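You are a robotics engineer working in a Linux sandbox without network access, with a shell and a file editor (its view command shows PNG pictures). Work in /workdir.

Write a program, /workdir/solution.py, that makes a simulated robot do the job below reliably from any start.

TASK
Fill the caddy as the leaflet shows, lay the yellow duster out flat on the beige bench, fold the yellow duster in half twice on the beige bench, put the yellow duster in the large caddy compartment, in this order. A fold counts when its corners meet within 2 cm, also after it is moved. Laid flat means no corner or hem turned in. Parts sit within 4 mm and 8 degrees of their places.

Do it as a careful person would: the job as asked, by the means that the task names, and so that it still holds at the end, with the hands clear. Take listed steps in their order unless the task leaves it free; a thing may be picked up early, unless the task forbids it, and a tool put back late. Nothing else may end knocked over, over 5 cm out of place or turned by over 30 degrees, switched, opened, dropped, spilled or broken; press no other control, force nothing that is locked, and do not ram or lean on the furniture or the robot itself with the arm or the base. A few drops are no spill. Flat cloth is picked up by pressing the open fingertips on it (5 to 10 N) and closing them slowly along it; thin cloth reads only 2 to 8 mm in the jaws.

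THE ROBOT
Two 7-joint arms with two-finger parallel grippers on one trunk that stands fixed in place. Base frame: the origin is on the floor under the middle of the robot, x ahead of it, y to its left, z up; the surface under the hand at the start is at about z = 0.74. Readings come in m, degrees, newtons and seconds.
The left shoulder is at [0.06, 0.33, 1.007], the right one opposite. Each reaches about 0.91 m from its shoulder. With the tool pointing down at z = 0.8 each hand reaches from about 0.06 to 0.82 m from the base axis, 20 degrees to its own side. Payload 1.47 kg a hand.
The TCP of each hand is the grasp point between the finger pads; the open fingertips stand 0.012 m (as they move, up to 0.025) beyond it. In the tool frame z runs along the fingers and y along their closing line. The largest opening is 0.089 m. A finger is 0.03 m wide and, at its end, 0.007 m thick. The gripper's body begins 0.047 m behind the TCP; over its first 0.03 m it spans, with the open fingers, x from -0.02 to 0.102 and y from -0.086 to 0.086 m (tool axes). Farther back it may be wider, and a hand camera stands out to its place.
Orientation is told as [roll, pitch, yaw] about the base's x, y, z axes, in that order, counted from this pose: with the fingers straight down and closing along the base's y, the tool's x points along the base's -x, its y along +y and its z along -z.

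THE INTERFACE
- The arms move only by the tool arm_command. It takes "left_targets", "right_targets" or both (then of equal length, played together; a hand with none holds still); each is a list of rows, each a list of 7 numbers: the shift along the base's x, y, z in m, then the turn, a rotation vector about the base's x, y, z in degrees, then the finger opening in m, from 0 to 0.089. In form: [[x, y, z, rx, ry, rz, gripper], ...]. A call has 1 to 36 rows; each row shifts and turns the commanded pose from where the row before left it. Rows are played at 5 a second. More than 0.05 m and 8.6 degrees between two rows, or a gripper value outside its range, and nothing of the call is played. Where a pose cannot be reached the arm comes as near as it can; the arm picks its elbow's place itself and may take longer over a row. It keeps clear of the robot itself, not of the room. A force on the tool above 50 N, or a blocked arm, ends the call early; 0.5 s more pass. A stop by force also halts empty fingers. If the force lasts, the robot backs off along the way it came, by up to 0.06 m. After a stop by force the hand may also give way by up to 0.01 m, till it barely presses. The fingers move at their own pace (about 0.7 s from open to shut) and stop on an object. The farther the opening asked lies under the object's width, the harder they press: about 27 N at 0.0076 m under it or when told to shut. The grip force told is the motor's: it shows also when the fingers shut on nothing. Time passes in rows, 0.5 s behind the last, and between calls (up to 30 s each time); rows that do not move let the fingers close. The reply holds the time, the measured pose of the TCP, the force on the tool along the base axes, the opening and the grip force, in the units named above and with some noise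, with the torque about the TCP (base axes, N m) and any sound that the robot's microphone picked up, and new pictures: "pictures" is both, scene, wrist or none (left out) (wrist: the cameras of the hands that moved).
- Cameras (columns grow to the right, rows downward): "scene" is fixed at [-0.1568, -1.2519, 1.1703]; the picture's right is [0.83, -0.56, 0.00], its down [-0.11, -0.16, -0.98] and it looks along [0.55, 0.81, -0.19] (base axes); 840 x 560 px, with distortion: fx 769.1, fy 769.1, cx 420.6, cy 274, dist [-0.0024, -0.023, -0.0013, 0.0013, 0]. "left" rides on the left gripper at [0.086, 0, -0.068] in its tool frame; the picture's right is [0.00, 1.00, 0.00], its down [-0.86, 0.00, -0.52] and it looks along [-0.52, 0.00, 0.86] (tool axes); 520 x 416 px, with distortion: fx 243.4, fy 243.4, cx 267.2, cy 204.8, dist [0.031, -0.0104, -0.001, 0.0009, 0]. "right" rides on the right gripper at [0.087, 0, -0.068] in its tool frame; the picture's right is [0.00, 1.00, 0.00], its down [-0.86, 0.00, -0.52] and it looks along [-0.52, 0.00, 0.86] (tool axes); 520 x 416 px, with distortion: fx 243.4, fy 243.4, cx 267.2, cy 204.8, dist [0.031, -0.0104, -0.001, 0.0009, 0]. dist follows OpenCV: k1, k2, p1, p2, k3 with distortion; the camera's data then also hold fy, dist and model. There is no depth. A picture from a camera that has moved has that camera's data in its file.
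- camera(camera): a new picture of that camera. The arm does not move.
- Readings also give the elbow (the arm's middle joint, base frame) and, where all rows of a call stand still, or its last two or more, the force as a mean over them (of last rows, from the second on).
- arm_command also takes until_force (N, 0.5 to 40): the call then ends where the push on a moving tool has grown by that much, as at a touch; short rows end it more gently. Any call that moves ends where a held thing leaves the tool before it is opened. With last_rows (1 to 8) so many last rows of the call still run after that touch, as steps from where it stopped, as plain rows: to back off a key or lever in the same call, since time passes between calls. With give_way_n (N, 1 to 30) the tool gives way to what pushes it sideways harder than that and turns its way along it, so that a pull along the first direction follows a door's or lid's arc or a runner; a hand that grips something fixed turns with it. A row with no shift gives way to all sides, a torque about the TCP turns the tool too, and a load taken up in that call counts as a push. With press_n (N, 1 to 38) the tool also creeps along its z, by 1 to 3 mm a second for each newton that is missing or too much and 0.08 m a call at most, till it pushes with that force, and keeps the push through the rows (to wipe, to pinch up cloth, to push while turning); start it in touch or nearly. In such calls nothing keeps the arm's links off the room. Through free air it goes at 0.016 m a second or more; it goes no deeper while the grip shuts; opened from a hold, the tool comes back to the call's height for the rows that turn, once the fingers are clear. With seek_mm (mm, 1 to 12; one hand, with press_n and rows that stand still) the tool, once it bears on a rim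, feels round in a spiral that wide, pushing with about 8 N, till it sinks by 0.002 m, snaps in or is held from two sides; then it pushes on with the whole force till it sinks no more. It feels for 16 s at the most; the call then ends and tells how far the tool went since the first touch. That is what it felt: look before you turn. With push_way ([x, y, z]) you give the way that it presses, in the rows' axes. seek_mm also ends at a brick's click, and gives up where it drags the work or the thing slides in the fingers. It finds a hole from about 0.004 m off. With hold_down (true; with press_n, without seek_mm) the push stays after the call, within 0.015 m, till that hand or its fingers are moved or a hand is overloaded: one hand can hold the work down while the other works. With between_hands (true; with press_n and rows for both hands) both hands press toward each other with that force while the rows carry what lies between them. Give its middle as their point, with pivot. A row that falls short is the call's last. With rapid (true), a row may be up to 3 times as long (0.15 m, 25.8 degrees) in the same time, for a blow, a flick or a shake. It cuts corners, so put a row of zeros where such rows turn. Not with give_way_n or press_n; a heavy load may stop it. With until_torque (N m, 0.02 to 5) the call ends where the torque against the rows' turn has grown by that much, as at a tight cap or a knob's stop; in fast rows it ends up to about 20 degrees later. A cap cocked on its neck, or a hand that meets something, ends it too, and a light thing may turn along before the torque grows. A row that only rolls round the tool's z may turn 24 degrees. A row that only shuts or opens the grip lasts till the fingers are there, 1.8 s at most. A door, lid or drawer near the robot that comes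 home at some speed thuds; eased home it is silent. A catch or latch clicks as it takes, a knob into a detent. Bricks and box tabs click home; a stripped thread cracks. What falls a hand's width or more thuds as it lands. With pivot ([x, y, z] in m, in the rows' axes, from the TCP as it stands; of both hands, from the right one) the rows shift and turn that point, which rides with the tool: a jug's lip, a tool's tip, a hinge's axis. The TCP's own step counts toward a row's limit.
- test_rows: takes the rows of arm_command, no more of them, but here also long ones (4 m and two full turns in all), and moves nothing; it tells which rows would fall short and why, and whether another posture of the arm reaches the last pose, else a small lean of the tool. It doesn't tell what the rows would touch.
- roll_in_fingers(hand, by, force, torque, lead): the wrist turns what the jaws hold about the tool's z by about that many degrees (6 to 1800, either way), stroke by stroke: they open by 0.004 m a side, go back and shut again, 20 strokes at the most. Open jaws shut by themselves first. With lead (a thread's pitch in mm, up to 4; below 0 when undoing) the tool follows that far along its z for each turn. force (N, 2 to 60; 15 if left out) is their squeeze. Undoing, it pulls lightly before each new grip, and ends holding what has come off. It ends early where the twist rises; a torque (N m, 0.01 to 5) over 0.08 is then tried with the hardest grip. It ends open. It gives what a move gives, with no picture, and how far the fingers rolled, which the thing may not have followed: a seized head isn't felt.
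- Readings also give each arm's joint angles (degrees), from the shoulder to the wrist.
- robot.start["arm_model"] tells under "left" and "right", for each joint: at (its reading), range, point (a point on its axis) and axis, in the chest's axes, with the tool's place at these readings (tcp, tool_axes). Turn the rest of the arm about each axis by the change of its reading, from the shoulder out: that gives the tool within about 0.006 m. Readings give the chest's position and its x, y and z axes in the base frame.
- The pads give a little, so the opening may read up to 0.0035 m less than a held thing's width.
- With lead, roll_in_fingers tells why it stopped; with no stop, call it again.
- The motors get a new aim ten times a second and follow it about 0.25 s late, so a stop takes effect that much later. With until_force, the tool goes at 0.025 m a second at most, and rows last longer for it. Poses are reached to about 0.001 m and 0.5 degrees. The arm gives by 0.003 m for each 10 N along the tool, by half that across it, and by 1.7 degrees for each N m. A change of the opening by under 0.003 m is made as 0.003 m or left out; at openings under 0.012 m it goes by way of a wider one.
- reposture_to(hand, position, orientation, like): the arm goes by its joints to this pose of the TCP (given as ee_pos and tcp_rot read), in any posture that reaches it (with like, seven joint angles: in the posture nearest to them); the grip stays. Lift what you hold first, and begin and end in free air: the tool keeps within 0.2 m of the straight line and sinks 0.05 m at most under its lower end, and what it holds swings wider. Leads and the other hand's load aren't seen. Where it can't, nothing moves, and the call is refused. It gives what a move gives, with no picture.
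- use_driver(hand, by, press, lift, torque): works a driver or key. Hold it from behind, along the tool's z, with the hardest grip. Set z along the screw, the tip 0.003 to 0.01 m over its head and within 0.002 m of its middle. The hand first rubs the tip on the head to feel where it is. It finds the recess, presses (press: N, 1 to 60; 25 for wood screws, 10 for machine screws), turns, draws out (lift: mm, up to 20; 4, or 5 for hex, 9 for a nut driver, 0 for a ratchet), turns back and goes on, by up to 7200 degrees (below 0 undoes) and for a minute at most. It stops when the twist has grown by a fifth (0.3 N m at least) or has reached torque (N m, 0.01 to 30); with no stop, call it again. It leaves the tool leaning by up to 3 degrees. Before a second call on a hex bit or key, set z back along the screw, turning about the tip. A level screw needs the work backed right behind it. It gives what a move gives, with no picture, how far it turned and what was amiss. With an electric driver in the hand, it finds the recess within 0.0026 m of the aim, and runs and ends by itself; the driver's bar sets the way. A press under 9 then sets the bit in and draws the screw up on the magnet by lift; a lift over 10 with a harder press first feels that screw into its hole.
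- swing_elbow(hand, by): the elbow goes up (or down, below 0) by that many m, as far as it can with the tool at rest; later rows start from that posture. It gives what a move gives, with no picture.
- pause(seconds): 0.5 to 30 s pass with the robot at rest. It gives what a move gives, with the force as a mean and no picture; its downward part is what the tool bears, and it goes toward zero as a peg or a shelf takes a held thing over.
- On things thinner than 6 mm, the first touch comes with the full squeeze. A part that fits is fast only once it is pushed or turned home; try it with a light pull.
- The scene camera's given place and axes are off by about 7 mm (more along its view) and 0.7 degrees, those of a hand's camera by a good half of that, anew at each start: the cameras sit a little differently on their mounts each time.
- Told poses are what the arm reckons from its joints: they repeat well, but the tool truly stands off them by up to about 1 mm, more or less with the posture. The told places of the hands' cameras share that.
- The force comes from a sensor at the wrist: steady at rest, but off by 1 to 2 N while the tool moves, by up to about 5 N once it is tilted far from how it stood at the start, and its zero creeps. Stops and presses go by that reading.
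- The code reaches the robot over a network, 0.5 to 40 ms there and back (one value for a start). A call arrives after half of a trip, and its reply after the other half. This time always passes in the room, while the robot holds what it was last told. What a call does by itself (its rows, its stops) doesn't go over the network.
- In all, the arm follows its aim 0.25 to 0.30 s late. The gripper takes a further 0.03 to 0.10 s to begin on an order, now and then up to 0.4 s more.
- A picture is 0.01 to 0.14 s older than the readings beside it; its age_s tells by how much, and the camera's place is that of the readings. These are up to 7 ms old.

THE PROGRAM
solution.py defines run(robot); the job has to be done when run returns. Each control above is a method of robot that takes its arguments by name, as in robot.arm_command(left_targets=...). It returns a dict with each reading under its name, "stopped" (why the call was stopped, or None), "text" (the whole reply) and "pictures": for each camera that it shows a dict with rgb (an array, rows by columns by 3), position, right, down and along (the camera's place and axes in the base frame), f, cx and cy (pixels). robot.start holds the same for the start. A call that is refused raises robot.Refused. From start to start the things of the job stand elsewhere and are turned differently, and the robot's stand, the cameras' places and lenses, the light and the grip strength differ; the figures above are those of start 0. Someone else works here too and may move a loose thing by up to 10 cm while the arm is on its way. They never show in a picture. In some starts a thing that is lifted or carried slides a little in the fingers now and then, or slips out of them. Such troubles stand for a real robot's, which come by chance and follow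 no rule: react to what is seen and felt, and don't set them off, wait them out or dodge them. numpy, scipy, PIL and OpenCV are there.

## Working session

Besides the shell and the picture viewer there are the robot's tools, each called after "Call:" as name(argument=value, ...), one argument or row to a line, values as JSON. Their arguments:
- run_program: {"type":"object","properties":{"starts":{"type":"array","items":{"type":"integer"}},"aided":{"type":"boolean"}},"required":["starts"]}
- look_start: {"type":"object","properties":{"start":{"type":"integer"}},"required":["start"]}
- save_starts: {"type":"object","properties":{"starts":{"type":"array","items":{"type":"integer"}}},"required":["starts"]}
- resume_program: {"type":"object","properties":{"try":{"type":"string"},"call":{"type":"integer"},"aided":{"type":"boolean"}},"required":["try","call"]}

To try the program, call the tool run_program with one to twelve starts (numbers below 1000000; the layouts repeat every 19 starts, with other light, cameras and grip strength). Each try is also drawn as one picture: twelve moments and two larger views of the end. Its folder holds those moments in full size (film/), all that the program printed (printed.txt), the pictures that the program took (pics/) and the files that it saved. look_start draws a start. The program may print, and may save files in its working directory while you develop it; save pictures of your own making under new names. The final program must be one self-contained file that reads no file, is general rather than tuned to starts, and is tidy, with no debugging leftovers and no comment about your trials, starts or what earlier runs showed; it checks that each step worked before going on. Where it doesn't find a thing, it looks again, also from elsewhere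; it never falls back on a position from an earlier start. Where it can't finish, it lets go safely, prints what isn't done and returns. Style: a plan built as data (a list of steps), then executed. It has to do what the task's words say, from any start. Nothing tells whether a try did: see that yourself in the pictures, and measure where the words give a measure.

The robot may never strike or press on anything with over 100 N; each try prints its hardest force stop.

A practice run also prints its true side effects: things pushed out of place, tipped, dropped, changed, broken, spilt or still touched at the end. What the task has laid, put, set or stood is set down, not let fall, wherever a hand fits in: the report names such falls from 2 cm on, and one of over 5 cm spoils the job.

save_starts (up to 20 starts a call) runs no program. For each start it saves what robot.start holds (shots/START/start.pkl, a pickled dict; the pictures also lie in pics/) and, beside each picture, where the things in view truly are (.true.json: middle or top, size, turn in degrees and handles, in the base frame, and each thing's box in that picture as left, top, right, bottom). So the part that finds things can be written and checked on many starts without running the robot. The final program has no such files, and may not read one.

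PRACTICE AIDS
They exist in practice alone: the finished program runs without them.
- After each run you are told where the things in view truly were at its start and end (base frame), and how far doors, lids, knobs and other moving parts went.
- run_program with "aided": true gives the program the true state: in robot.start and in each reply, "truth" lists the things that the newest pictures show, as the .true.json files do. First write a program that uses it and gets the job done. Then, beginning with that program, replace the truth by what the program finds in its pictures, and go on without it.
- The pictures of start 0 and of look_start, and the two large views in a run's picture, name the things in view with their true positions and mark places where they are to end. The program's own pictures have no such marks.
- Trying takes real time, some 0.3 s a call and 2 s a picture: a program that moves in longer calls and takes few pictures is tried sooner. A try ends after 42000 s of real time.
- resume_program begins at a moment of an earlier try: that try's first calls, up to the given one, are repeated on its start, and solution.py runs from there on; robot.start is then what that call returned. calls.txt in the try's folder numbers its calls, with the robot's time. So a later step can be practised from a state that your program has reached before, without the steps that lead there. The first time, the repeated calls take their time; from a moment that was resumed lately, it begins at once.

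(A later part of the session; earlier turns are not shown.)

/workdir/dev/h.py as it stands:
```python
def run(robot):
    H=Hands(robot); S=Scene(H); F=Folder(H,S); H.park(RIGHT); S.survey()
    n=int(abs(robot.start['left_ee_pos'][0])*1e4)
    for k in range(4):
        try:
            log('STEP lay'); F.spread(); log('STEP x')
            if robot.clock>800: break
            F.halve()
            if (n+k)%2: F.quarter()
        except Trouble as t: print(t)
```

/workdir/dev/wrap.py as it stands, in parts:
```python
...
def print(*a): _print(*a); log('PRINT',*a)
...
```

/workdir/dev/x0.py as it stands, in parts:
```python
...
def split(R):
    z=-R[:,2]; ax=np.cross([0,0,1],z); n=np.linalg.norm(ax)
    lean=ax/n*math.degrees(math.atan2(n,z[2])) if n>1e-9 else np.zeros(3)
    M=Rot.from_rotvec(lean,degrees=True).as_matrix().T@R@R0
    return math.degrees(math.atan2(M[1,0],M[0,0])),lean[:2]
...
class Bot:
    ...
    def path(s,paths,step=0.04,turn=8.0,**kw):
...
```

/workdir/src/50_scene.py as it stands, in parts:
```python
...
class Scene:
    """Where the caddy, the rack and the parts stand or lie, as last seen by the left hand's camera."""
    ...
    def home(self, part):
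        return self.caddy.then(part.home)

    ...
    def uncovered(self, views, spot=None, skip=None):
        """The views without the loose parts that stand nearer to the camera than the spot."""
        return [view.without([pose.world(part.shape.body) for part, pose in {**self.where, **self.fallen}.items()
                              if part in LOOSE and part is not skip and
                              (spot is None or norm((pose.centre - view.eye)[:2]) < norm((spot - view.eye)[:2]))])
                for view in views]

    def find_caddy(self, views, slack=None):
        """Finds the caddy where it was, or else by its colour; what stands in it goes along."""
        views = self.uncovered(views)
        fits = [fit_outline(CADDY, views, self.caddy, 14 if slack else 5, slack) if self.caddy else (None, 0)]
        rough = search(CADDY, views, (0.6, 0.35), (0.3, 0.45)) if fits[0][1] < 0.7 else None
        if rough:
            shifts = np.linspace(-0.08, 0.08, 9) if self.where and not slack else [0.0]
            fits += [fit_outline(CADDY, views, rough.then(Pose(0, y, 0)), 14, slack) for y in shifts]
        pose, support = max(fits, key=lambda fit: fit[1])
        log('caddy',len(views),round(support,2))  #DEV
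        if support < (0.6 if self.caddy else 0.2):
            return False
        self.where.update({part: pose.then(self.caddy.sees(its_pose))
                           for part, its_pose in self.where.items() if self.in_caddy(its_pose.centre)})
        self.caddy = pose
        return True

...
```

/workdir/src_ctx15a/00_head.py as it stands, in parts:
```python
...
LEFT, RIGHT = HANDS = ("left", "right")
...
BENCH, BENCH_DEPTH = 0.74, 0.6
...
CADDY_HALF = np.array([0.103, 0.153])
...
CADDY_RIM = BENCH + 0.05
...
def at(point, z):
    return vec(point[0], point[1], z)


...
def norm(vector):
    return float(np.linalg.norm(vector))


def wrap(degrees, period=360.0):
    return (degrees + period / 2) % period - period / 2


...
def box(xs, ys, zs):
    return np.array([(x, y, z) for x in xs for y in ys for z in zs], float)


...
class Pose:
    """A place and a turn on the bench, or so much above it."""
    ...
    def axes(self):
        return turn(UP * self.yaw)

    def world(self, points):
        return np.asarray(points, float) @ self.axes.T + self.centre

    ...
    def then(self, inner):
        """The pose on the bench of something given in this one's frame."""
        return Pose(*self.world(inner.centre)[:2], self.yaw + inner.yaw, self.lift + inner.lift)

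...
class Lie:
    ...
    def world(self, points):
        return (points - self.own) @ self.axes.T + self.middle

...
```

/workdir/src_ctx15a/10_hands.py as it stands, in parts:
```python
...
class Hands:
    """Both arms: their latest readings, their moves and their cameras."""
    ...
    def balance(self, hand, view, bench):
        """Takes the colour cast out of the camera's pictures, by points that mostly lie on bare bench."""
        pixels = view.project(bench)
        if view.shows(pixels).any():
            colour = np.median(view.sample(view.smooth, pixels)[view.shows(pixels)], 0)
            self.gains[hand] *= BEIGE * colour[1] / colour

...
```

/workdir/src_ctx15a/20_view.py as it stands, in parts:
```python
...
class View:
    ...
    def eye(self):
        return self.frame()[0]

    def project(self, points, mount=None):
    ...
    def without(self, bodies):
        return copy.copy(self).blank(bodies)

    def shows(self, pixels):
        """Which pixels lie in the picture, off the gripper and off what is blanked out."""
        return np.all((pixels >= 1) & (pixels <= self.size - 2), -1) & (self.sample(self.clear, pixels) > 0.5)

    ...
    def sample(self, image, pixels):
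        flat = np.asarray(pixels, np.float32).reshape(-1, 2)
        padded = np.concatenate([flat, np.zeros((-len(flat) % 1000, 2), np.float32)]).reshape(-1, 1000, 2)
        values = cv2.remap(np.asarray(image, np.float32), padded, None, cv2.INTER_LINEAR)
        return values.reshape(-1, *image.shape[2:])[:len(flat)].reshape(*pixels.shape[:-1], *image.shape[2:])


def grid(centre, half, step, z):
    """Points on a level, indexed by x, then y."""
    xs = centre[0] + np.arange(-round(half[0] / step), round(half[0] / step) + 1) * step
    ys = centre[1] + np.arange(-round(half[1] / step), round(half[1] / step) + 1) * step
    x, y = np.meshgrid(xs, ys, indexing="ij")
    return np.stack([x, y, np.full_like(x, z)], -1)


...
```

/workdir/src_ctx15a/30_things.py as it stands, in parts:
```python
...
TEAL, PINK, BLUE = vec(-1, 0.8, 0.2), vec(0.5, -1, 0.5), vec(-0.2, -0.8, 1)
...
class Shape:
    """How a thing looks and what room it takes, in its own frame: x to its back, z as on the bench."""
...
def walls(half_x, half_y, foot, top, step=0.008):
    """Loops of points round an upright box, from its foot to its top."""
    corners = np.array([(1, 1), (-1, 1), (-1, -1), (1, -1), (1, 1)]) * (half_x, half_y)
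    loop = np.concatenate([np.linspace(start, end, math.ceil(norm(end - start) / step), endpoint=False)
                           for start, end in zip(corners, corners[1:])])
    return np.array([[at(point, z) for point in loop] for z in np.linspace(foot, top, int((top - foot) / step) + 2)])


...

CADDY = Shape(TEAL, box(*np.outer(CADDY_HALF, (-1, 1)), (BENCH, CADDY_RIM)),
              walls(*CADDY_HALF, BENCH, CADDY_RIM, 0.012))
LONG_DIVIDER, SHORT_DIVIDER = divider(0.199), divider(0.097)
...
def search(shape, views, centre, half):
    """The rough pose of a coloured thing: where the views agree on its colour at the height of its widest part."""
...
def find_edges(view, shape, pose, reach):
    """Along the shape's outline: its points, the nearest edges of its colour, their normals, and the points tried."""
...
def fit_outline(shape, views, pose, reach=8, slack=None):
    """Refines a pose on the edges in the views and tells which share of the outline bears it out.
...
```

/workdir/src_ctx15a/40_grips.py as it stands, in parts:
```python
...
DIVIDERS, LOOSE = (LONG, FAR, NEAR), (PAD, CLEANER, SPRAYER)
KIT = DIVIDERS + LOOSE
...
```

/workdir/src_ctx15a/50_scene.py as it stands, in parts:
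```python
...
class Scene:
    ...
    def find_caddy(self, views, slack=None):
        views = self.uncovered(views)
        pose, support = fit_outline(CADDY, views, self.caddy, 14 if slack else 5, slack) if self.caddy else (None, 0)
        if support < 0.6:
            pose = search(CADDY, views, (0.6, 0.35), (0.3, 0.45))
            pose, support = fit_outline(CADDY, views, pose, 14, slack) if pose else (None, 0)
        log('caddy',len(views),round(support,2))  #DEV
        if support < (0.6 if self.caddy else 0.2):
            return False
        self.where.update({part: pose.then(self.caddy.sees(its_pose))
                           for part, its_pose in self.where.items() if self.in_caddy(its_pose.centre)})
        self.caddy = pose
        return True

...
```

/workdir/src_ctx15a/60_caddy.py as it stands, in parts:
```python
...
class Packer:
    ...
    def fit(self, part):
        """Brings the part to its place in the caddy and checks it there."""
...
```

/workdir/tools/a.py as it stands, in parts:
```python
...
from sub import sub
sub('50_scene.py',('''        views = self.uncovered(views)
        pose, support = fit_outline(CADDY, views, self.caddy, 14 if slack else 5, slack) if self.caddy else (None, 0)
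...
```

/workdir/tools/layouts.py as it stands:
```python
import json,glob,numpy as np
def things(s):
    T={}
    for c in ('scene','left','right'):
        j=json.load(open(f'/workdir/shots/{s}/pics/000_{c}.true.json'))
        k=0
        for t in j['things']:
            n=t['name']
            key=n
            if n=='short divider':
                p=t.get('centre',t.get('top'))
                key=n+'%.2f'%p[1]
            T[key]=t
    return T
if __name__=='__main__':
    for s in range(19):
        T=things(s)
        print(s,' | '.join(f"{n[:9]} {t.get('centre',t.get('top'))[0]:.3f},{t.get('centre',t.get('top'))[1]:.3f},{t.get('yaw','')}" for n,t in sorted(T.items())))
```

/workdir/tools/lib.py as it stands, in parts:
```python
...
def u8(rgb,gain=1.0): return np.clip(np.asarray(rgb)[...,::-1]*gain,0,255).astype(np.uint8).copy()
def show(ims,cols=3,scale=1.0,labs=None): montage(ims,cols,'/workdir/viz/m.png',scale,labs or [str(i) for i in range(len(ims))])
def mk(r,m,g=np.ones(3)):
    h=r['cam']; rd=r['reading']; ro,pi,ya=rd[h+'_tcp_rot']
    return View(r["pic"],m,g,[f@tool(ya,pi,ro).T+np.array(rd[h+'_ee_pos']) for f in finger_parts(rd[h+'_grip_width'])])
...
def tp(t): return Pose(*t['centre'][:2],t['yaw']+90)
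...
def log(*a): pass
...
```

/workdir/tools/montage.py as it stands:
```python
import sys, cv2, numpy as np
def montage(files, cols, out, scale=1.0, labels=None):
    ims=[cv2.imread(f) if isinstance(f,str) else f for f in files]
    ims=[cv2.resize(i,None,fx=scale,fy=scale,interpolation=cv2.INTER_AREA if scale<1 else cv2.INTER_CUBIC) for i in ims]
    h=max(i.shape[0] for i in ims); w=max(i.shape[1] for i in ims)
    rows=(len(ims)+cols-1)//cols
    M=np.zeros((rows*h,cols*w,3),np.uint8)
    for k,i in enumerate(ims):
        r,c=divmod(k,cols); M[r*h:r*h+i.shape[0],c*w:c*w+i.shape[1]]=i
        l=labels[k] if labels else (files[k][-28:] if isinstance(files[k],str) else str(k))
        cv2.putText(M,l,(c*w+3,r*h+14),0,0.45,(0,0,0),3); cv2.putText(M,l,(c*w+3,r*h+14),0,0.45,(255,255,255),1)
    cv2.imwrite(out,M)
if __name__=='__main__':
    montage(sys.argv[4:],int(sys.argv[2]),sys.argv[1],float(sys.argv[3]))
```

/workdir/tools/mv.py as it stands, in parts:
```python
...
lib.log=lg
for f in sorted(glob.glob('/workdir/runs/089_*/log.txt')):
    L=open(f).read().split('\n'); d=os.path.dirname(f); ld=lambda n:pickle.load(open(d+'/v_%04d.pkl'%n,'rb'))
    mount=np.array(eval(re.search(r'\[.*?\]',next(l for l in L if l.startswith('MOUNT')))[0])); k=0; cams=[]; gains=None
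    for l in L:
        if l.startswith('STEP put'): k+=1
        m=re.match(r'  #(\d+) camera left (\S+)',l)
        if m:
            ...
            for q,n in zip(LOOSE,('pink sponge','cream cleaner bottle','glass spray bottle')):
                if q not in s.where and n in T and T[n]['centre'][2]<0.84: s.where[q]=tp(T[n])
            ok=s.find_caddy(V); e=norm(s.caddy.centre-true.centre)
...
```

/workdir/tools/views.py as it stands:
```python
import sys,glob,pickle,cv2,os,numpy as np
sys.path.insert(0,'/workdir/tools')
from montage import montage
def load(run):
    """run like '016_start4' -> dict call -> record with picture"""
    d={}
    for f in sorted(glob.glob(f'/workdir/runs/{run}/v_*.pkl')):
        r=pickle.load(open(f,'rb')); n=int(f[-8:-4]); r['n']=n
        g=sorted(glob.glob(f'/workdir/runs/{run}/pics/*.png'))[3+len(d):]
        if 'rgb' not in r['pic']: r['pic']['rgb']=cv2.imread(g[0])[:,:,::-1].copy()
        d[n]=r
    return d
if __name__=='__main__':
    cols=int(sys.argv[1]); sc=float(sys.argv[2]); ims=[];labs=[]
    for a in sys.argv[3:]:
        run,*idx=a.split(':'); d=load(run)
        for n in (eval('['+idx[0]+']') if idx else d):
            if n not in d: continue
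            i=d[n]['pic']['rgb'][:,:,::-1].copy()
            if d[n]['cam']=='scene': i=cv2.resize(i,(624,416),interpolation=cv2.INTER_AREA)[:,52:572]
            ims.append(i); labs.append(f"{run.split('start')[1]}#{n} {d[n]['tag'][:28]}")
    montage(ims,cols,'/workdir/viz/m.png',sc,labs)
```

```bash
cd /workdir/tools; cat > mv2.py <<'E'
from lib import *
import lib,re,os
ims=[];labs=[]
for st,n in [(515,361),(520,359),(511,448),(508,543),(517,371),(513,234)]:
    d=f'/workdir/runs/089_start{st}'; L=open(d+'/log.txt').read().split('\n'); ld=lambda n:pickle.load(open(d+'/v_%04d.pkl'%n,'rb'))
    mount=np.array(eval(re.search(r'\[.*?\]',next(l for l in L if l.startswith('MOUNT')))[0]))
    r=ld(n); T={t['name']:t for t in r['truth']}; true=tp(T['caddy'])
    c0=int(next(re.match(r'  #(\d+) camera left',l)[1] for l in L if re.match(r'  #(\d+) camera left',l))); r0=ld(c0)
    H=Hands.__new__(Hands); H.gains={LEFT:np.ones(3)}
    H.balance(LEFT,mk(r0,mount),tp([t for t in r0['truth'] if t['name']=='caddy'][0]).world(grid((-0.02, -0.22), (0.12, 0.05), 0.005, BENCH)))
    V=[mk(r,mount,H.gains[LEFT])]
    hs=[t for t in r['truth'] if 'centre' in t and t['centre'][2]>0.84 and t['name']!='leaflet']
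    sh=KIT[5].shape; V=[V[0].without([replace(tp(hs[0]),lift=hs[0]['centre'][2]-sh.middle[2]).world(sh.body)])]
    s=Scene(None); s.caddy=true; s.where={q:s.home(q) for q in KIT[:5]}
    v=s.uncovered(V)[0]; im=u8(v.rgb); im[~v.clear]//=2
    im=cv2.resize(im,None,fx=1.5,fy=1.5)
    pts,edges,nm,tr=find_edges(v,CADDY,true,5)
    for p in v.project(true.world(CADDY.outline)): cv2.circle(im,tuple(int(q) for q in p*1.5),3,(255,0,0),-1)
    for p in edges: cv2.circle(im,tuple(int(q) for q in p*1.5),1,(0,0,255),-1)
    ims.append(im); labs.append(f'{st} {len(pts)}/{tr}')
show(ims,3,0.85,labs)
E
python mv2.py
```

```text
(no output)
```

View /workdir/viz/m.png

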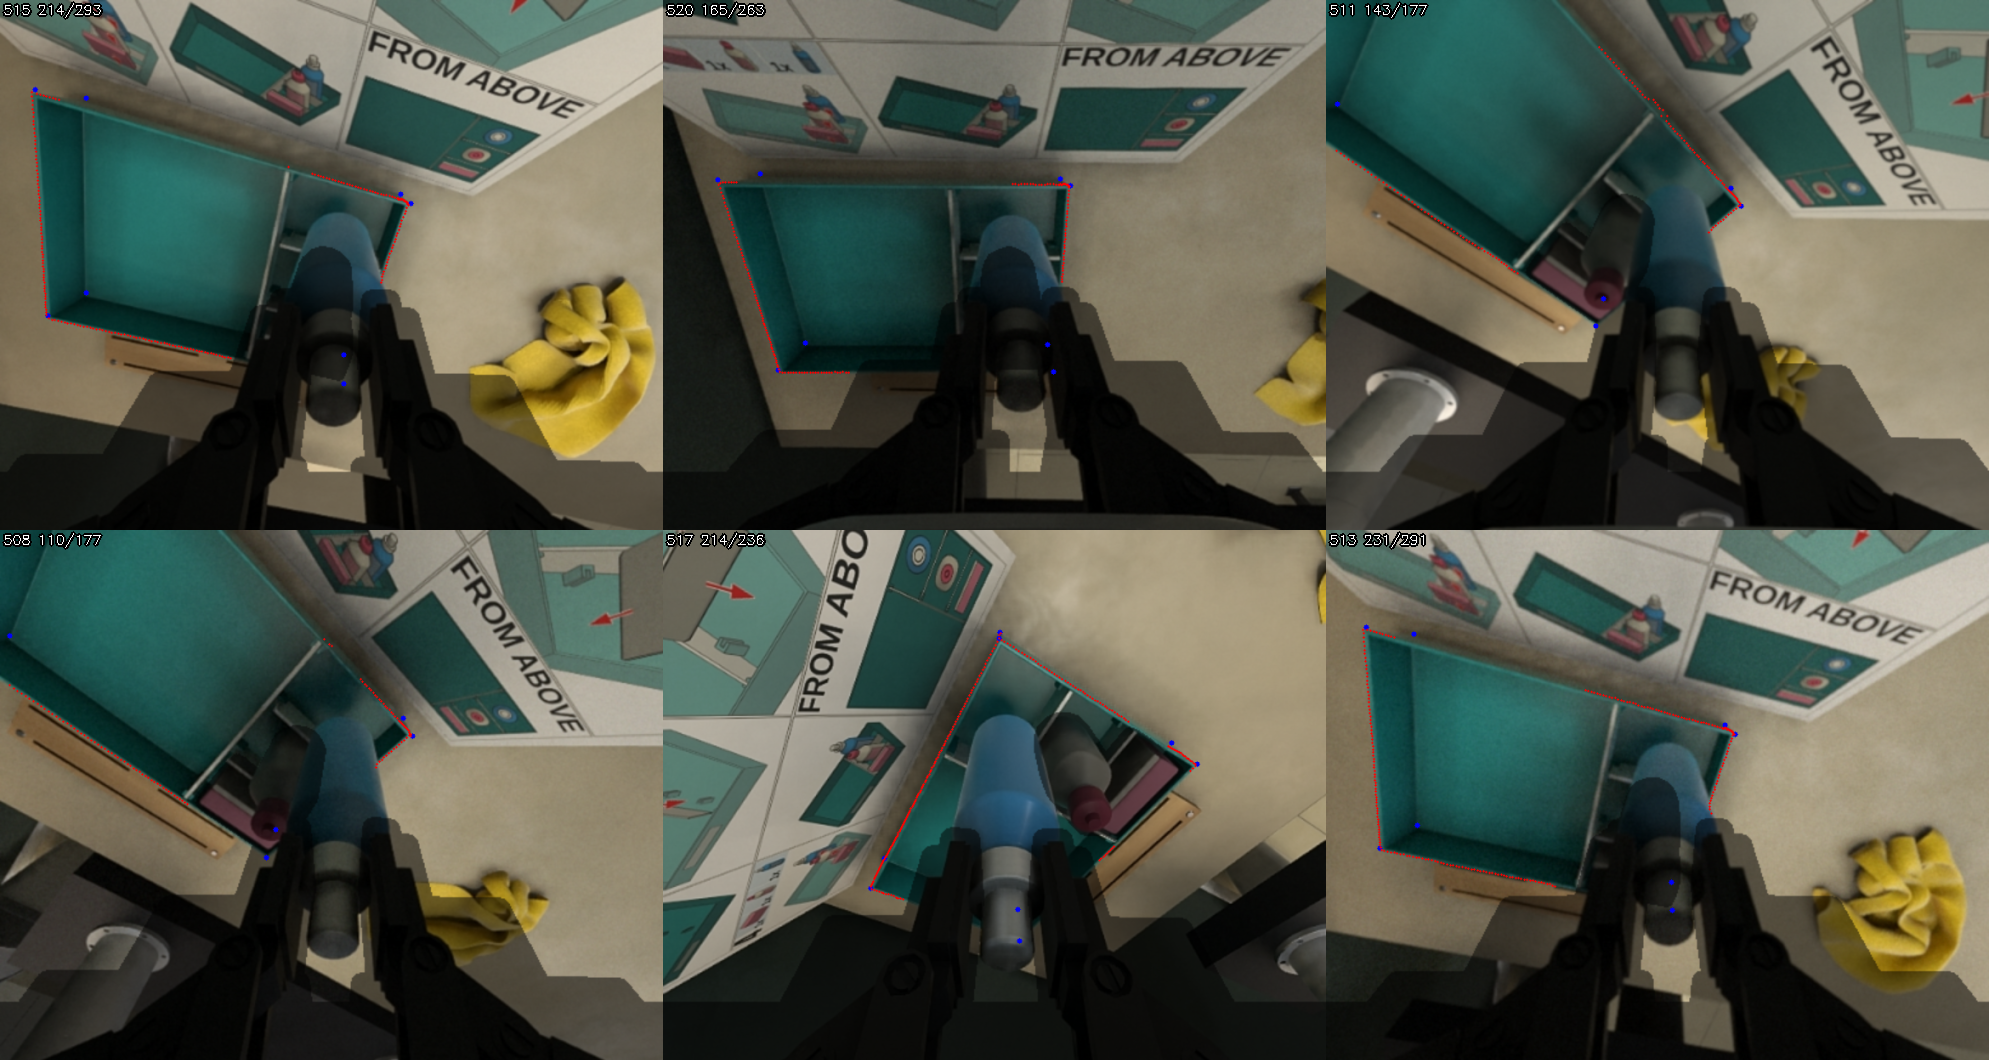

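```bash
cd /workdir/tools; cat > mv3.py <<'E'
from lib import *
import lib,re,os
rows=[]
for f in sorted(glob.glob('/workdir/runs/089_*/log.txt')):
    d=os.path.dirname(f); L=open(f).read().split('\n'); ld=lambda n:pickle.load(open(d+'/v_%04d.pkl'%n,'rb'))
    mount=np.array(eval(re.search(r'\[.*?\]',next(l for l in L if l.startswith('MOUNT')))[0]))
    cams=[(int(m[1]),m[2]) for m in (re.match(r'  #(\d+) camera left (\S+)',l) for l in L) if m]; r0=ld(cams[0][0])
    H=Hands.__new__(Hands); H.gains={LEFT:np.ones(3)}
    H.balance(LEFT,mk(r0,mount),tp([t for t in r0['truth'] if t['name']=='caddy'][0]).world(grid((-0.02, -0.22), (0.12, 0.05), 0.005, BENCH)))
    for n,tag in cams[:70]:
        r=ld(n); T={t['name']:t for t in r['truth']}
        if 'caddy' not in T: continue
        true=tp(T['caddy']); v=mk(r,mount,H.gains[LEFT])
        for ax,sg in product((0,1),(1,-1)):
            nrm=np.zeros(3); nrm[ax]=sg
            for t in (-0.6,0,0.6):
                p=np.zeros(3); p[ax]=sg*CADDY_HALF[ax]; p[1-ax]=t*CADDY_HALF[1-ax]
                foot,rim=true.world(at(p,BENCH)),true.world(at(p,CADDY_RIM)); N=true.axes@nrm
                out=(v.eye-foot)@N
                if out<=0: continue
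                ang=math.degrees(math.asin(out/norm(v.eye-foot))); ratio=out/(v.eye[2]-BENCH)
                a,b=v.project(rim),v.project(foot); tt=np.zeros(3); tt[1-ax]=0.01; tg=v.project(true.world(at(p+tt,BENCH)))-b; tg/=norm(tg); nn=tg[::-1]*(-1,1); w=(b-a)@nn
                if w<0: nn,w=-nn,-w
                if w<4 or w>60: continue
                offs=np.arange(-w-6,6,0.5); px=b+offs[:,None]*nn
                if not v.shows(px).all(): continue
                c=v.sample(v.smooth,px); dr=-ndimage.gaussian_filter1d(c@TEAL,1.5,order=1)/(c.mean()+20)
                rows.append((ang,ratio,w,dr[abs(offs+w)<1.6].max(),dr[abs(offs)<1.6].max()))
R=np.array(rows); np.save('/tmp/R.npy',R)
for col,edges in ((0,(0,3,6,9,12,15,20,25,30,45)),(1,(0,.05,.1,.15,.2,.25,.3,.4,.5,.7,1))):
  for lo,hi in zip(edges,edges[1:]):
    s=R[(R[:,col]>=lo)&(R[:,col]<hi)]
    if len(s): print(lo,hi,len(s),'w',np.median(s[:,2]).round(1),'rim',np.percentile(s[:,3],[10,50,90]).round(3),'foot',np.percentile(s[:,4],[10,50,90]).round(3))
E
python mv3.py
```

```text
/workdir/tools/mv3.py:22: RuntimeWarning: invalid value encountered in divide
  a,b=v.project(rim),v.project(foot); tt=np.zeros(3); tt[1-ax]=0.01; tg=v.project(true.world(at(p+tt,BENCH)))-b; tg/=norm(tg); nn=tg[::-1]*(-1,1); w=(b-a)@nn
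Traceback (most recent call last):
  File "/workdir/tools/mv3.py", line 25, in <module>
    offs=np.arange(-w-6,6,0.5); px=b+offs[:,None]*nn
ValueError: arange: cannot compute length
```

```bash
cd /workdir/tools; sed -i 's/if w<4 or w>60: continue/if not 4<w<60: continue/' mv3.py; python mv3.py 2>&1 | tail -22
```

```text
/workdir/tools/mv3.py:22: RuntimeWarning: invalid value encountered in divide
  a,b=v.project(rim),v.project(foot); tt=np.zeros(3); tt[1-ax]=0.01; tg=v.project(true.world(at(p+tt,BENCH)))-b; tg/=norm(tg); nn=tg[::-1]*(-1,1); w=(b-a)@nn
0 3 7 w 5.4 rim [0.089 0.107 0.116] foot [0.008 0.013 0.053]
3 6 112 w 5.4 rim [0.041 0.064 0.089] foot [0.009 0.021 0.033]
6 9 278 w 8.2 rim [0.033 0.054 0.089] foot [0.008 0.019 0.032]
9 12 298 w 10.7 rim [0.023 0.047 0.081] foot [0.009 0.021 0.041]
12 15 212 w 14.0 rim [0.022 0.056 0.09 ] foot [0.011 0.019 0.037]
15 20 342 w 14.1 rim [0.008 0.036 0.071] foot [0.013 0.035 0.053]
20 25 86 w 22.8 rim [0.018 0.048 0.073] foot [0.02  0.028 0.048]
25 30 54 w 22.5 rim [0.02  0.047 0.08 ] foot [0.024 0.031 0.051]
30 45 80 w 26.0 rim [0.012 0.044 0.069] foot [0.026 0.041 0.058]
0 0.05 4 w 4.9 rim [0.101 0.115 0.116] foot [0.01  0.033 0.054]
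0.05 0.1 54 w 5.1 rim [0.039 0.061 0.085] foot [0.01  0.024 0.038]
0.1 0.15 168 w 7.2 rim [0.032 0.058 0.085] foot [0.008 0.02  0.032]
0.15 0.2 353 w 8.3 rim [0.024 0.048 0.083] foot [0.009 0.02  0.038]
0.2 0.25 149 w 12.1 rim [0.025 0.054 0.088] foot [0.01  0.021 0.036]
0.25 0.3 196 w 9.2 rim [0.018 0.056 0.086] foot [0.01  0.017 0.04 ]
0.3 0.4 296 w 14.7 rim [0.007 0.034 0.078] foot [0.015 0.037 0.053]
0.4 0.5 82 w 21.7 rim [0.017 0.048 0.079] foot [0.019 0.026 0.044]
0.5 0.7 97 w 22.0 rim [0.02  0.045 0.079] foot [0.023 0.032 0.051]
0.7 1 62 w 24.5 rim [0.012 0.049 0.072] foot [0.026 0.038 0.059]
```

```bash
cd /workdir/tools; nproc; ls -d ../runs/08[479]_* ../runs/090_* | wc -l; grep -m30 -E 'camera|caddy|MOUNT' ../runs/089_start515/log.txt | cut -c1-170; python - <<'E'
import pickle
r=pickle.load(open('/workdir/runs/089_start515/v_0361.pkl','rb'))
for t in r['truth']: print({k:v for k,v in t.items() if k in('name','centre','yaw','tilt')})
E
```

```text
2
42
  #4 camera left look_from<survey<execute
caddy 1 0.61
  #5 camera left survey<execute
  #8 camera left look_from<look_around<survey
  #11 camera left look_from<look_around<survey
caddy 3 0.26
  #14 camera left look_from<look_around<survey
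  #17 camera left look_from<look_around<survey
  #20 camera left look_from<look_around<survey
  #23 camera left look_from<look_around<survey
caddy 7 0.89
MOUNT [0.0028798819386383102, 0.0006832951443559087, 0.003895094025487412, 0.15455763418417967, 0.19940324743315269, -0.6892815661965292] (669.6,462.1,0.37) (511.1,460.6,
  #27 camera left take<fit<execute
  #29 camera left take<fit<execute
  #34 camera left tin<close_on<take
  #37 camera left tin<fit<execute
  #39 46s/38 sight_caddy<put<fit l:[0.6699 0.4162 0.8752] [  0.1  -0.1 -179.8] F[-0.1 -0.1 -0.1] T[0. 0. 0.] w0.0029 j[-9, 33, 1, 86, 0, 61, -8]
  #40 camera left sight_caddy<put<fit
caddy 1 0.99
  #46 camera left tin<release<put
  #53 camera left look_from<look_at<close_ups
  #56 camera left look_from<look_at<close_ups
  #59 camera left look_from<look_at<close_ups
caddy 3 0.95
  #63 camera left take<fit<execute
  #65 camera left take<fit<execute
  #70 camera left tin<close_on<take
  #73 camera left tin<fit<execute
  #75 92s/81 sight_caddy<put<fit l:[0.7039 0.3619 0.8756] [ 0.  0.1 -89.7] F[-0.3 -0.3 -0.2] T[ 0.04 -0.06 0. ] w0.0029 j[-3, 39, 0, 76, 0, 64, 88]
  #76 camera left sight_caddy<put<fit
{'name': 'caddy', 'centre': [0.67, 0.461, 0.765], 'yaw': -90.0, 'tilt': 0}
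{'name': 'long divider', 'centre': [0.67, 0.415, 0.766], 'yaw': -180.0, 'tilt': 0}
{'name': 'short divider', 'centre': [0.636, 0.36, 0.766], 'yaw': -90.0, 'tilt': 0}
{'name': 'short divider', 'centre': [0.704, 0.359, 0.766], 'yaw': -90.0, 'tilt': 0}
{'name': 'glass spray bottle', 'centre': [0.738, 0.362, 0.919], 'yaw': -88.0, 'tilt': 0}
{'name': 'cream cleaner bottle', 'centre': [0.67, 0.362, 0.815], 'yaw': -90.0, 'tilt': 0}
{'name': 'pink sponge', 'centre': [0.602, 0.36, 0.774], 'yaw': -90.0, 'tilt': 0}
{'name': 'yellow duster', 'centre': [0.633, 0.038, 0.753]}
{'name': 'beige bench', 'yaw': -90.0}
{'name': 'large caddy compartment', 'yaw': -90.0}
{'name': 'leaflet', 'centre': [0.89, 0.447, 0.873], 'yaw': -91.0, 'tilt': 0}
```

```bash
cd /workdir; cat src/10_hands.py | sed -n 60,262p
```

```text
    axes: np.ndarray = None
    opening: float = None


class Hands:
    """Both arms: their latest readings, their moves and their cameras."""

    def __init__(self, robot):
        self.robot = robot
        self.reading = robot.start
        self.arm = {hand: Arm(hand, robot.start["arm_model"][hand], robot.start["chest position"]) for hand in HANDS}
        self.aim = {hand: Aim(self.place(hand), self.axes(hand), OPEN) for hand in HANDS}
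        self.mount = {hand: np.zeros(6) for hand in HANDS}
        self.gains = {hand: np.ones(3) for hand in HANDS}
        self.walls = SHOULDER[LEFT][:2] + vec(0.75, 0.2)
        self.walls[1] -= min(self.wall_gap(LEFT, self.joints(LEFT), OPEN), 0)

    def place(self, hand):
        return np.array(self.reading[hand + "_ee_pos"], float)

    def axes(self, hand):
        roll, pitch, yaw = self.reading[hand + "_tcp_rot"]
        return tool(yaw, pitch, roll)

    def force(self, hand):
        return np.array(self.reading.get(hand + "_mean force", self.reading[hand + "_wrist_force"]), float)

    def width(self, hand):
        return self.reading[hand + "_grip_width"]

    def squeeze(self, hand):
        return self.reading[hand + "_grip_force"]

    def joints(self, hand):
        return np.array(self.reading[hand + "_joint angles"], float)

    def plan(self, paths, step, spin):
        """Rows along the waypoints. The wrist turns the way that keeps the camera from facing its shoulder."""
        rows, state = {hand: [] for hand in paths}, {}
        for hand in paths:
            yaw, lean = yaw_and_lean(self.aim[hand].axes)
            wound = self.arm[hand].outward(self.place(hand)) + 180 + self.arm[hand].side * self.joints(hand)[6]
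            state[hand] = (self.aim[hand].place, wound + wrap(yaw - wound), lean, self.aim[hand].opening)
        for aims in zip(*paths.values()):
            before, count = dict(state), 1
            for hand, aim in zip(paths, aims):
                place, yaw, lean, opening = state[hand]
                place = place if aim.place is None else aim.place
                if aim.axes is not None:
                    (yaw, lean), out = yaw_and_lean(aim.axes), self.arm[hand].outward(place)
                    yaw = out + (yaw - out) % 360
                state[hand] = (place, yaw, lean, opening if aim.opening is None else aim.opening)
                angle = math.hypot(yaw - before[hand][1], norm(lean - before[hand][2]))
                count = max(count, math.ceil(max(norm(place - before[hand][0]) / step, angle / spin) - 1e-6))
            for hand in paths:
                (start, yaw0, lean0, _), (place, yaw, lean, opening) = before[hand], state[hand]
                stages = [leaning(yaw0 + (yaw - yaw0) * k, lean0 + (lean - lean0) * k)
                          for k in np.linspace(0, 1, count + 1)]
                for last, following in pairwise(stages):
                    twist = Rotation.from_matrix(following @ last.T).as_rotvec(degrees=True)
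                    rows[hand].append([float(value) for value in (*(place - start) / count, *twist, opening)])
        return rows

    def note_aim(self, hand, place, axes, opening):
        """Keeps track of the commanded pose, from which rows count; the readings take out its drift."""
        shift, twist = self.place(hand) - place, Rotation.from_matrix(self.axes(hand) @ axes.T).as_rotvec(degrees=True)
        trust = 1.0 if norm(shift) > 0.002 or norm(twist) > 1.0 else 0.3
        self.aim[hand] = Aim(place + trust * shift, turn(trust * twist) @ axes, opening)

    def play(self, rows, **options):
        """Plays the rows; tells whether all of them were played."""
        for first in range(0, len(next(iter(rows.values()))), 36):
            parts = {hand: its_rows[first:first + 36] for hand, its_rows in rows.items()}
            self.reading = self.robot.arm_command(**{hand + "_targets": parts[hand] for hand in parts}, **options)
            for hand, part in parts.items():
                passed = [(self.aim[hand].place, self.aim[hand].axes)]
                for row in np.repeat(part, 10, 0) / 10:
                    passed.append((passed[-1][0] + row[:3], turn(row[3:6]) @ passed[-1][1]))
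                if self.reading["stopped"]:
                    passed.sort(key=lambda pose: -norm(pose[0] - self.place(hand)))
                self.note_aim(hand, *passed[-1], part[-1][6])
            if self.reading["stopped"] or "out of reach" in self.reading["text"]:
                return False
        return True

    def move(self, paths, step=0.04, spin=8.0, **options):
        return self.play(self.plan(paths, step, spin), **options)

    def go(self, hand, *aims, **options):
        return self.move({hand: aims}, **options)

    def shift(self, hand, offset, **options):
        return self.go(hand, Aim(self.aim[hand].place + offset), **options)

    def wait(self, hands, rows=2):
        return self.move({hand: [Aim()] * rows for hand in hands})

    def grip(self, hands, opening, rows=3):
        return self.move({hand: [Aim(opening=opening)] * rows for hand in hands})

    def wall_gap(self, hand, joints, opening):
        """How far the arm stays from the wall behind the bench and from the one at its left end."""
        points, _, axes = self.arm[hand].forward(joints)
        gaps = self.walls - gripper_corners(points[7], axes, opening)[:, :2]
        return min(gaps.min(), self.walls[1] - self.arm[hand].leftmost(joints))

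    def posture(self, hand, place, axes, opening=OPEN):
        """Joint angles for the pose that keep the arm off the walls, or None."""
        joints = self.arm[hand].solve(place, axes)
        return joints if joints is not None and self.wall_gap(hand, joints, opening) > 0 else None

    def route(self, hand, start, goal, opening):
        """The postures to pass between two; near a wall the arm first swings or draws away from it."""
        options = []
        for draw, swing in product((0, 0.05, 0.1), range(0, 50, 5)):
            detour = [self.arm[hand].drawn_in(joints, draw) + swing * np.eye(7)[0] for joints in (start, goal)]
            way = [start, *detour, goal] if swing or draw else [start, goal]
            gaps = [self.wall_gap(hand, stage, opening) for leg in pairwise(way) for stage in np.linspace(*leg, 14)]
            options.append((min(gaps), way))
            if min(gaps) >= min(gaps[0], gaps[-1], 0):
                return way
        return max(options, key=lambda option: option[0])[1]

    def travel(self, hand, place, axes):
        """A long way through free air, by the joints; tells whether the hand kept what it held."""
        goal = self.arm[hand].solve(place, axes)
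        if goal is None:
            raise Trouble(f"the {hand} hand cannot reach {np.round(place, 2)}")
        for joints in self.route(hand, self.joints(hand), goal, self.aim[hand].opening)[1:]:
            points, _, its_axes = self.arm[hand].forward(joints)
            angles = Rotation.from_matrix(its_axes @ TOOL_DOWN).as_euler("xyz", degrees=True)
            try:
                self.reading = self.robot.reposture_to(hand=hand, position=points[7].tolist(),
                                                       orientation=angles.tolist(), like=joints.tolist())
                self.note_aim(hand, points[7], its_axes, self.aim[hand].opening)
            except self.robot.Refused:
                self.go(hand, Aim(points[7], its_axes))
            if "left the tool" in str(self.reading["stopped"]):
                return False
            if self.reading["stopped"]:
                raise Lost(f"something is in the way of the {hand} hand")
        return True

    def rise(self, hand, z=CLEAR):
        """Goes up to the height; where the arm is too short for that, it draws in on the way."""
        place, path = self.aim[hand].place, []
        for height in np.arange(z, place[2] + 0.004, -0.03)[::-1]:
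            for _ in range(3):
                if self.arm[hand].solve(at(place, height), self.axes(hand)) is None and norm(place[:2]) > 0.6:
                    place = place + 0.01 * level(SHOULDER[hand] - place)
            path.append(Aim(at(place, height)))
        return not path or self.go(hand, *path)

    def come_down_to(self, hand, place, axes):
        """Travels at a clear height to above the pose, or as near to that as the arm reaches, and goes down to it."""
        over = at(place, max(place[2], CLEAR + 0.1 * (1 + axes[2, 2])))
        for _ in range(10):
            if self.arm[hand].solve(over, axes) is None:
                over = over + 0.01 * level(SHOULDER[hand] - place)
        self.rise(hand)
        return self.travel(hand, over, axes) and (norm(over - place) < 0.001 or self.go(hand, Aim(place, axes)))

    def holds(self, hand):
        return self.width(hand) > 0.0015 and self.squeeze(hand) > 1.2

    def let_go(self, hand):
        """Sets down what the hand may hold, right under it, and opens it."""
        if self.holds(hand):
            self.go(hand, Aim(at(self.aim[hand].place, BENCH + 0.03)), step=0.004, until_force=3.0)
            self.grip([hand], min(self.width(hand) + 0.025, OPEN))

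    def park(self, hand):
        self.rise(hand)
        self.travel(hand, SHOULDER[hand] + vec(0.33, -0.2 * (hand == RIGHT), 0.05), tool(180.0))

    def look(self, hand):
        fingers = [part @ self.axes(hand).T + self.place(hand) for part in finger_parts(self.width(hand))]
        return View(self.robot.camera(camera=hand)["pictures"][hand], self.mount[hand], self.gains[hand], fingers)

    def balance(self, hand, view, bench):
        """Takes the colour cast out of the camera's pictures, by points that mostly lie on bare bench."""
        pixels = view.project(bench)
        if view.shows(pixels).any():
            colour = np.median(view.sample(view.smooth, pixels)[view.shows(pixels)], 0)
            self.gains[hand] *= BEIGE * colour[1] / colour

    def look_from(self, hand, place, axes):
        """A picture taken at rest with the tool at that pose."""
        self.rise(hand)
        self.travel(hand, place, axes)
        self.wait([hand], 1)
        return self.look(hand)

    def look_at(self, hand, target, yaw, slant, distance):
        """A picture of the target along about that heading and that far from straight down; None if out of reach."""
        for change, its_slant in product((0, 15, -15, 30, -30), np.radians((slant, slant - 8))):
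            sight = heading(yaw + change) * math.sin(its_slant) - UP * math.cos(its_slant)
            axes = tool(yaw + change, max(CAMERA_TILT - 8 - slant, 0))
            place = target - distance * sight - axes @ CAMERA_IN_TOOL
            place = place - sight * max(CLEAR - place[2], 0) / -sight[2]
            if self.posture(hand, place, axes) is not None:
                return self.look_from(hand, place, axes)
        return None
```

```bash
cd /workdir/tools; cat > mv4.py <<'E'
from lib import *
import lib,re,os
var=sys.argv[1]
if var=='rim': CADDY.outline=box(*np.outer(CADDY_HALF,(-1,1)),[CADDY_RIM])
if var=='both': CADDY.outline=box(*np.outer(CADDY_HALF,(-1,1)),[BENCH,CADDY_RIM])
def lg(*a):
    if a[0]=='caddy': lib.last=a[2]
lib.log=lg
E={}
def note(k,p,t,s,d): E.setdefault(k,[]).append(((p.x-t['centre'][0])*1e3,(p.y-t['centre'][1])*1e3,wrap(p.yaw-t['yaw']-90,180),s,int(d[-3:])))
for f in sorted(glob.glob('/workdir/runs/08[479]_*/log.txt')):
    d=os.path.dirname(f); L=open(f).read().split('\n'); ld=lambda n:pickle.load(open(d+'/v_%04d.pkl'%n,'rb'))
    i=next(k for k,l in enumerate(L) if l.startswith('MOUNT'))
    cams=[int(m[1]) for m in (re.match(r'  #(\d+) camera left (\S+)',l) for l in L[:i]) if m]
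    if not os.path.exists(d+'/v_%04d.pkl'%cams[0]): continue
    mount=np.zeros(6); s=Scene(None); R=[ld(n) for n in cams]; tc=lambda r:next((t for t in r['truth'] if t['name']=='caddy'),None)
    ok=s.find_caddy([mk(R[0],mount)]); note('first',s.caddy,tc(R[0]),lib.last,d)
    H=Hands.__new__(Hands); H.gains={LEFT:np.ones(3)}
    H.balance(LEFT,mk(R[0],mount),s.caddy.world(grid((-0.02, -0.22), (0.12, 0.05), 0.005, BENCH))); g=H.gains[LEFT]
    V=[mk(r,mount,g) for r in R[1:]]
    s.find_caddy(V[:3],slack=(0.004,0.4)); note('cal3',s.caddy,tc(R[0]),lib.last,d)
    s.find_caddy(V,slack=(0.003,0.3)); note('cal7',s.caddy,tc(R[0]),lib.last,d)
    k=0; cams=[]
    for l in L[i:]:
        if l.startswith('STEP put'): k+=1
        m=re.match(r'  #(\d+) camera left (\S+)',l)
        if m: cams.append(int(m[1])); tag=m[2]
        kind='sight' if m and tag.startswith('sight') else 'stow' if m and tag.startswith('stow') else 'three' if l.startswith('caddy 3') else 'take' if m and tag.startswith('take<fit') else None
        if not kind: continue
        R=[ld(n) for n in cams[-{'three':3}.get(kind,1):]]; T={t['name']:t for r in R for t in r['truth']}
        if 'caddy' not in T: continue
        V=[mk(r,mount,g) for r in R]
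        if kind=='take':
            if k>4: continue
            part=KIT[k-1]; here=np.array(R[0]['reading']['left_ee_pos'])
            t=min((t for t in R[0]['truth'] if 'centre' in t and t['name'].split()[-1] in('divider','sponge') and ('long' in t['name'])==(k==1)),key=lambda t:norm((t['centre']-here)[:2]))
            if t['tilt']>1 or abs(t['centre'][2]-part.shape.middle[2])>0.0015: continue
            p,su=max((fit_outline(part.shape,V,tp(t).then(Pose(0,0,a)),5) for a in(0,180)),key=lambda f:f[1]) if k<4 else fit_outline(part.shape,V,tp(t),5)
            if su>0.7: note('take%d'%(min(k,2) if k<4 else k),p,t,su,d)
            continue
        nm={4:'pink sponge',5:'cream cleaner bottle',6:'glass spray bottle'}.get(k)
        hs=[t for t in R[0]['truth'] if 'centre' in t and t['centre'][2]>0.83 and t['name']!='leaflet']
        if kind=='sight' and hs: sh=KIT[k-1].shape; V=[V[0].without([replace(tp(hs[0]),lift=hs[0]['centre'][2]-sh.middle[2]).world(sh.body)])]
        s.caddy=tp(T['caddy']); s.where={q:s.home(q) for q in KIT[:k-(kind=='sight')]}
        for q,n in zip(LOOSE,('pink sponge','cream cleaner bottle','glass spray bottle')):
            if q not in s.where and n in T and T[n]['centre'][2]<0.83: s.where[q]=tp(T[n])
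        p,su=fit_outline(CADDY,s.uncovered(V),s.caddy,5); note(kind+('6' if k==6 and kind=='sight' else ''),p,T['caddy'],su,d)
for k,v in E.items():
    v=np.array(v); e=np.hypot(v[:,0],v[:,1])
    print(var,k,len(v),'mean',v[:,:3].mean(0).round(2),'sd',v[:,:3].std(0).round(2),'max',e.max().round(1),int(v[e.argmax(),4]),'sup',np.percentile(v[:,3],[0,10,50]).round(2))
E
(OMP_NUM_THREADS=1 python mv4.py rim > /tmp/a.txt 2>&1 &) ; OMP_NUM_THREADS=1 python mv4.py both > /tmp/b.txt 2>&1; sleep 10; cat /tmp/a.txt /tmp/b.txt | tail -40
```

```text
rim first 32 mean [-0.15  1.63 -0.13] sd [3.19 3.6  0.39] max 11.7 516 sup [0.75 0.83 1.  ]
rim cal3 32 mean [ 0.46 -1.02 -0.79] sd [1.38 1.86 1.23] max 6.2 517 sup [0.87 0.92 0.99]
rim cal7 32 mean [ 0.06 -0.11 -0.05] sd [0.74 0.79 0.23] max 1.9 515 sup [0.99 0.99 1.  ]
rim take1 66 mean [ 0.08  0.08 -0.02] sd [0.58 0.77 0.09] max 2.4 432 sup [0.87 0.99 1.  ]
rim sight 171 mean [0.14 0.05 0.08] sd [0.73 0.73 0.31] max 2.3 403 sup [0.7 0.9 1. ]
rim three 247 mean [ 0.17 -0.05  0.15] sd [0.72 0.73 0.28] max 2.0 510 sup [0.92 0.95 0.99]
rim take2 130 mean [ 0.02  0.05 -0.04] sd [0.55 0.51 0.11] max 2.2 403 sup [0.77 0.98 1.  ]
rim take4 66 mean [0.08 0.   0.18] sd [0.72 0.64 0.29] max 1.9 403 sup [0.85 0.89 0.92]
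rim sight6 35 mean [-0.11  0.18  0.22] sd [0.8  0.8  0.35] max 2.4 515 sup [0.79 0.82 0.93]
rim stow 34 mean [ 0.11 -0.83  0.17] sd [0.84 0.82 0.34] max 2.6 435 sup [0.58 0.59 0.61]
both first 32 mean [ 0.73  1.65 -0.11] sd [3.57 3.49 0.45] max 11.7 516 sup [0.41 0.65 0.94]
both cal3 32 mean [ 0.36  0.5  -0.02] sd [2.82 2.18 0.45] max 8.5 407 sup [0.16 0.26 0.7 ]
both cal7 32 mean [0.1  0.19 0.05] sd [0.74 0.81 0.22] max 2.2 515 sup [0.81 0.85 0.92]
both take1 66 mean [-0.08  0.18  0.08] sd [0.58 0.52 0.09] max 2.1 403 sup [0.87 0.99 1.  ]
both sight 171 mean [-0.04  0.18  0.16] sd [0.92 0.77 0.29] max 3.9 405 sup [0.76 0.93 0.99]
both three 247 mean [0.03 0.03 0.24] sd [0.79 0.69 0.28] max 2.4 515 sup [0.77 0.85 0.98]
both take2 130 mean [-0.04  0.12  0.05] sd [0.58 0.49 0.12] max 2.2 403 sup [0.76 0.98 1.  ]
both take4 66 mean [0.22 0.07 0.27] sd [0.86 1.   0.31] max 2.4 403 sup [0.85 0.88 0.91]
both sight6 35 mean [-1.69  0.27  0.07] sd [1.8  1.19 0.41] max 6.6 406 sup [0.5  0.59 0.81]
both stow 34 mean [ 0.48 -0.61  0.27] sd [0.81 0.84 0.33] max 2.6 408 sup [0.58 0.59 0.61]
```

```bash
cd /workdir; python - <<'E'
import sys; sys.path.insert(0,'tools'); from sub import sub
sub('30_things.py',('''CADDY = Shape(TEAL, box(*np.outer(CADDY_HALF, (-1, 1)), (BENCH, CADDY_RIM)),
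              walls(*CADDY_HALF, BENCH, CADDY_RIM, 0.012))''','''CADDY = Shape(TEAL, box(*np.outer(CADDY_HALF, (-1, 1)), [CADDY_RIM]), walls(*CADDY_HALF, BENCH, CADDY_RIM, 0.012))'''))
sub('50_scene.py',('''        fits = [fit_outline(CADDY, views, self.caddy, 14 if slack else 5, slack) if self.caddy else (None, 0)]
        rough = search(CADDY, views, (0.6, 0.35), (0.3, 0.45)) if fits[0][1] < 0.7 else None
        if rough:
            shifts = np.linspace(-0.08, 0.08, 9) if self.where and not slack else [0.0]
            fits += [fit_outline(CADDY, views, rough.then(Pose(0, y, 0)), 14, slack) for y in shifts]
        pose, support = max(fits, key=lambda fit: fit[1])
        log('caddy',len(views),round(support,2))  #DEV
        if support < (0.6 if self.caddy else 0.2):
''','''        pose, support = fit_outline(CADDY, views, self.caddy, 14 if slack else 5, slack) if self.caddy else (None, 0)
        rough = support < 0.85 and search(CADDY, views, (0.6, 0.35), (0.3, 0.45))
        if rough:
            fits = [fit_outline(CADDY, views, rough.then(Pose(0, y, 0)), 14) for y in np.linspace(-0.08, 0.08, 9)]
            pose, support = max((pose, support), *fits, key=lambda fit: fit[1] + 0.05 * (fit[0] is pose))
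        log('caddy',len(views),round(support,2))  #DEV
        if support < (0.7 if self.caddy else 0.4):
'''))
E
grep -n 'CADDY.outline\|\.outline' src/*.py | grep -v sheet | head; cd tools; sed -i "s/t\['centre'\]\[2\]>0.84/t['centre'][2]>0.83/; s/\[2\]<0.84/[2]<0.83/" mv.py; time python mv.py sight three 2>&1 | tail -12
```

```text
src/30_things.py:128:    seen = pose.world(shape.outline) - view.eye
src/30_things.py:129:    hull = shape.outline[cv2.convexHull(np.float32(seen[:, :2] / -seen[:, 2:]), returnPoints=False)[:, 0]]

('sight', 'none') {'ok': (80, 0.8, 1.0, 1.0)}
('sight', 'along') {'off': (8, 0.88, 0.9, 0.91), 'ok': (68, 0.85, 1.0, 1.0), 'miss': (1, 0.56, 0.56, 0.56), 'WRONG': (3, 0.85, 0.87, 0.92)}
('sight', 'any') {'off': (8, 0.88, 0.9, 0.91), 'ok': (68, 0.74, 1.0, 1.0), 'miss': (2, 0.31, 0.43, 0.54), 'WRONG': (2, 0.85, 0.88, 0.92)}
('three', 'none') {'ok': (35, 0.92, 0.99, 1.0)}
('three', 'along') {'miss': (1, 0.55, 0.55, 0.55), 'ok': (34, 0.81, 0.96, 1.0)}
('three', 'any') {'miss': (2, 0.12, 0.12, 0.13), 'ok': (33, 0.85, 0.96, 1.0)}
real	2m43.011s
user	2m42.466s
sys	0m0.232s
```

```bash
cd /workdir; python tools/views.py 4 0.9 089_start510:530 089_start512:447 089_start514:421 089_start515:599; cat src/70_sheet.py | sed -n 1,40p; grep -n 'def holding' -A6 src/40_grips.py
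```

```text
# ---------------------------------------------------------------- seeing the duster

SIDE = 0.3
STRIDE = 0.002
FAR_LEFT, NEAR_LEFT, NEAR_RIGHT, FAR_RIGHT = DIAGONALS = [heading(angle) for angle in range(45, 360, 90)]


def yellowness(view, bare):
    """For each pixel, from 0 on the bench to 1 on the duster; `bare` are points that mostly lie on bare bench."""
    warm, blue = view.smooth[..., :2].mean(2), view.smooth[..., 2]
    pixels = view.project(bare)
    tints = view.sample(blue / (warm + 1), pixels)[view.shows(pixels) & (view.sample(warm, pixels) > 50)]
    tints = tints[(tints > 0.55) & (tints < 1.0)]
    expected = warm * (np.median(tints) if len(tints) else 0.75)
    return np.clip((expected - blue) / (expected + 10) / 0.6, 0, 1)


def line_through(points):
    """The middle of the points, their line's direction from first to last, and how far they stray from it."""
    middle = points.mean(0)
    _, spreads, axes = np.linalg.svd(points - middle, full_matrices=False)
    return middle, axes[0] * np.sign(axes[0] @ (points[-1] - points[0])), spreads[1] / math.sqrt(len(points))


def crossing(first, second):
    (start, along, _), (other, other_along, _) = first, second
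    return start + along * (left_of(other_along) @ (other - start)) / (left_of(other_along) @ along)


@dataclass
class Pinch:
    """Where a hand's fingertips are, and the tool's yaw: the pleat between them runs along it."""
    point: np.ndarray
    yaw: float

    def moved(self, offset):
        return Pinch(self.point + offset, self.yaw)

52:    def holding(self, points, place, axes):
53-        """Where the part's points are with the tool at that pose."""
54-        return (points - self.point) @ self.axes @ axes.T + place
55-
56-
57-def grips_of(part):
58-    """All ways to take a standing part from above."""
```

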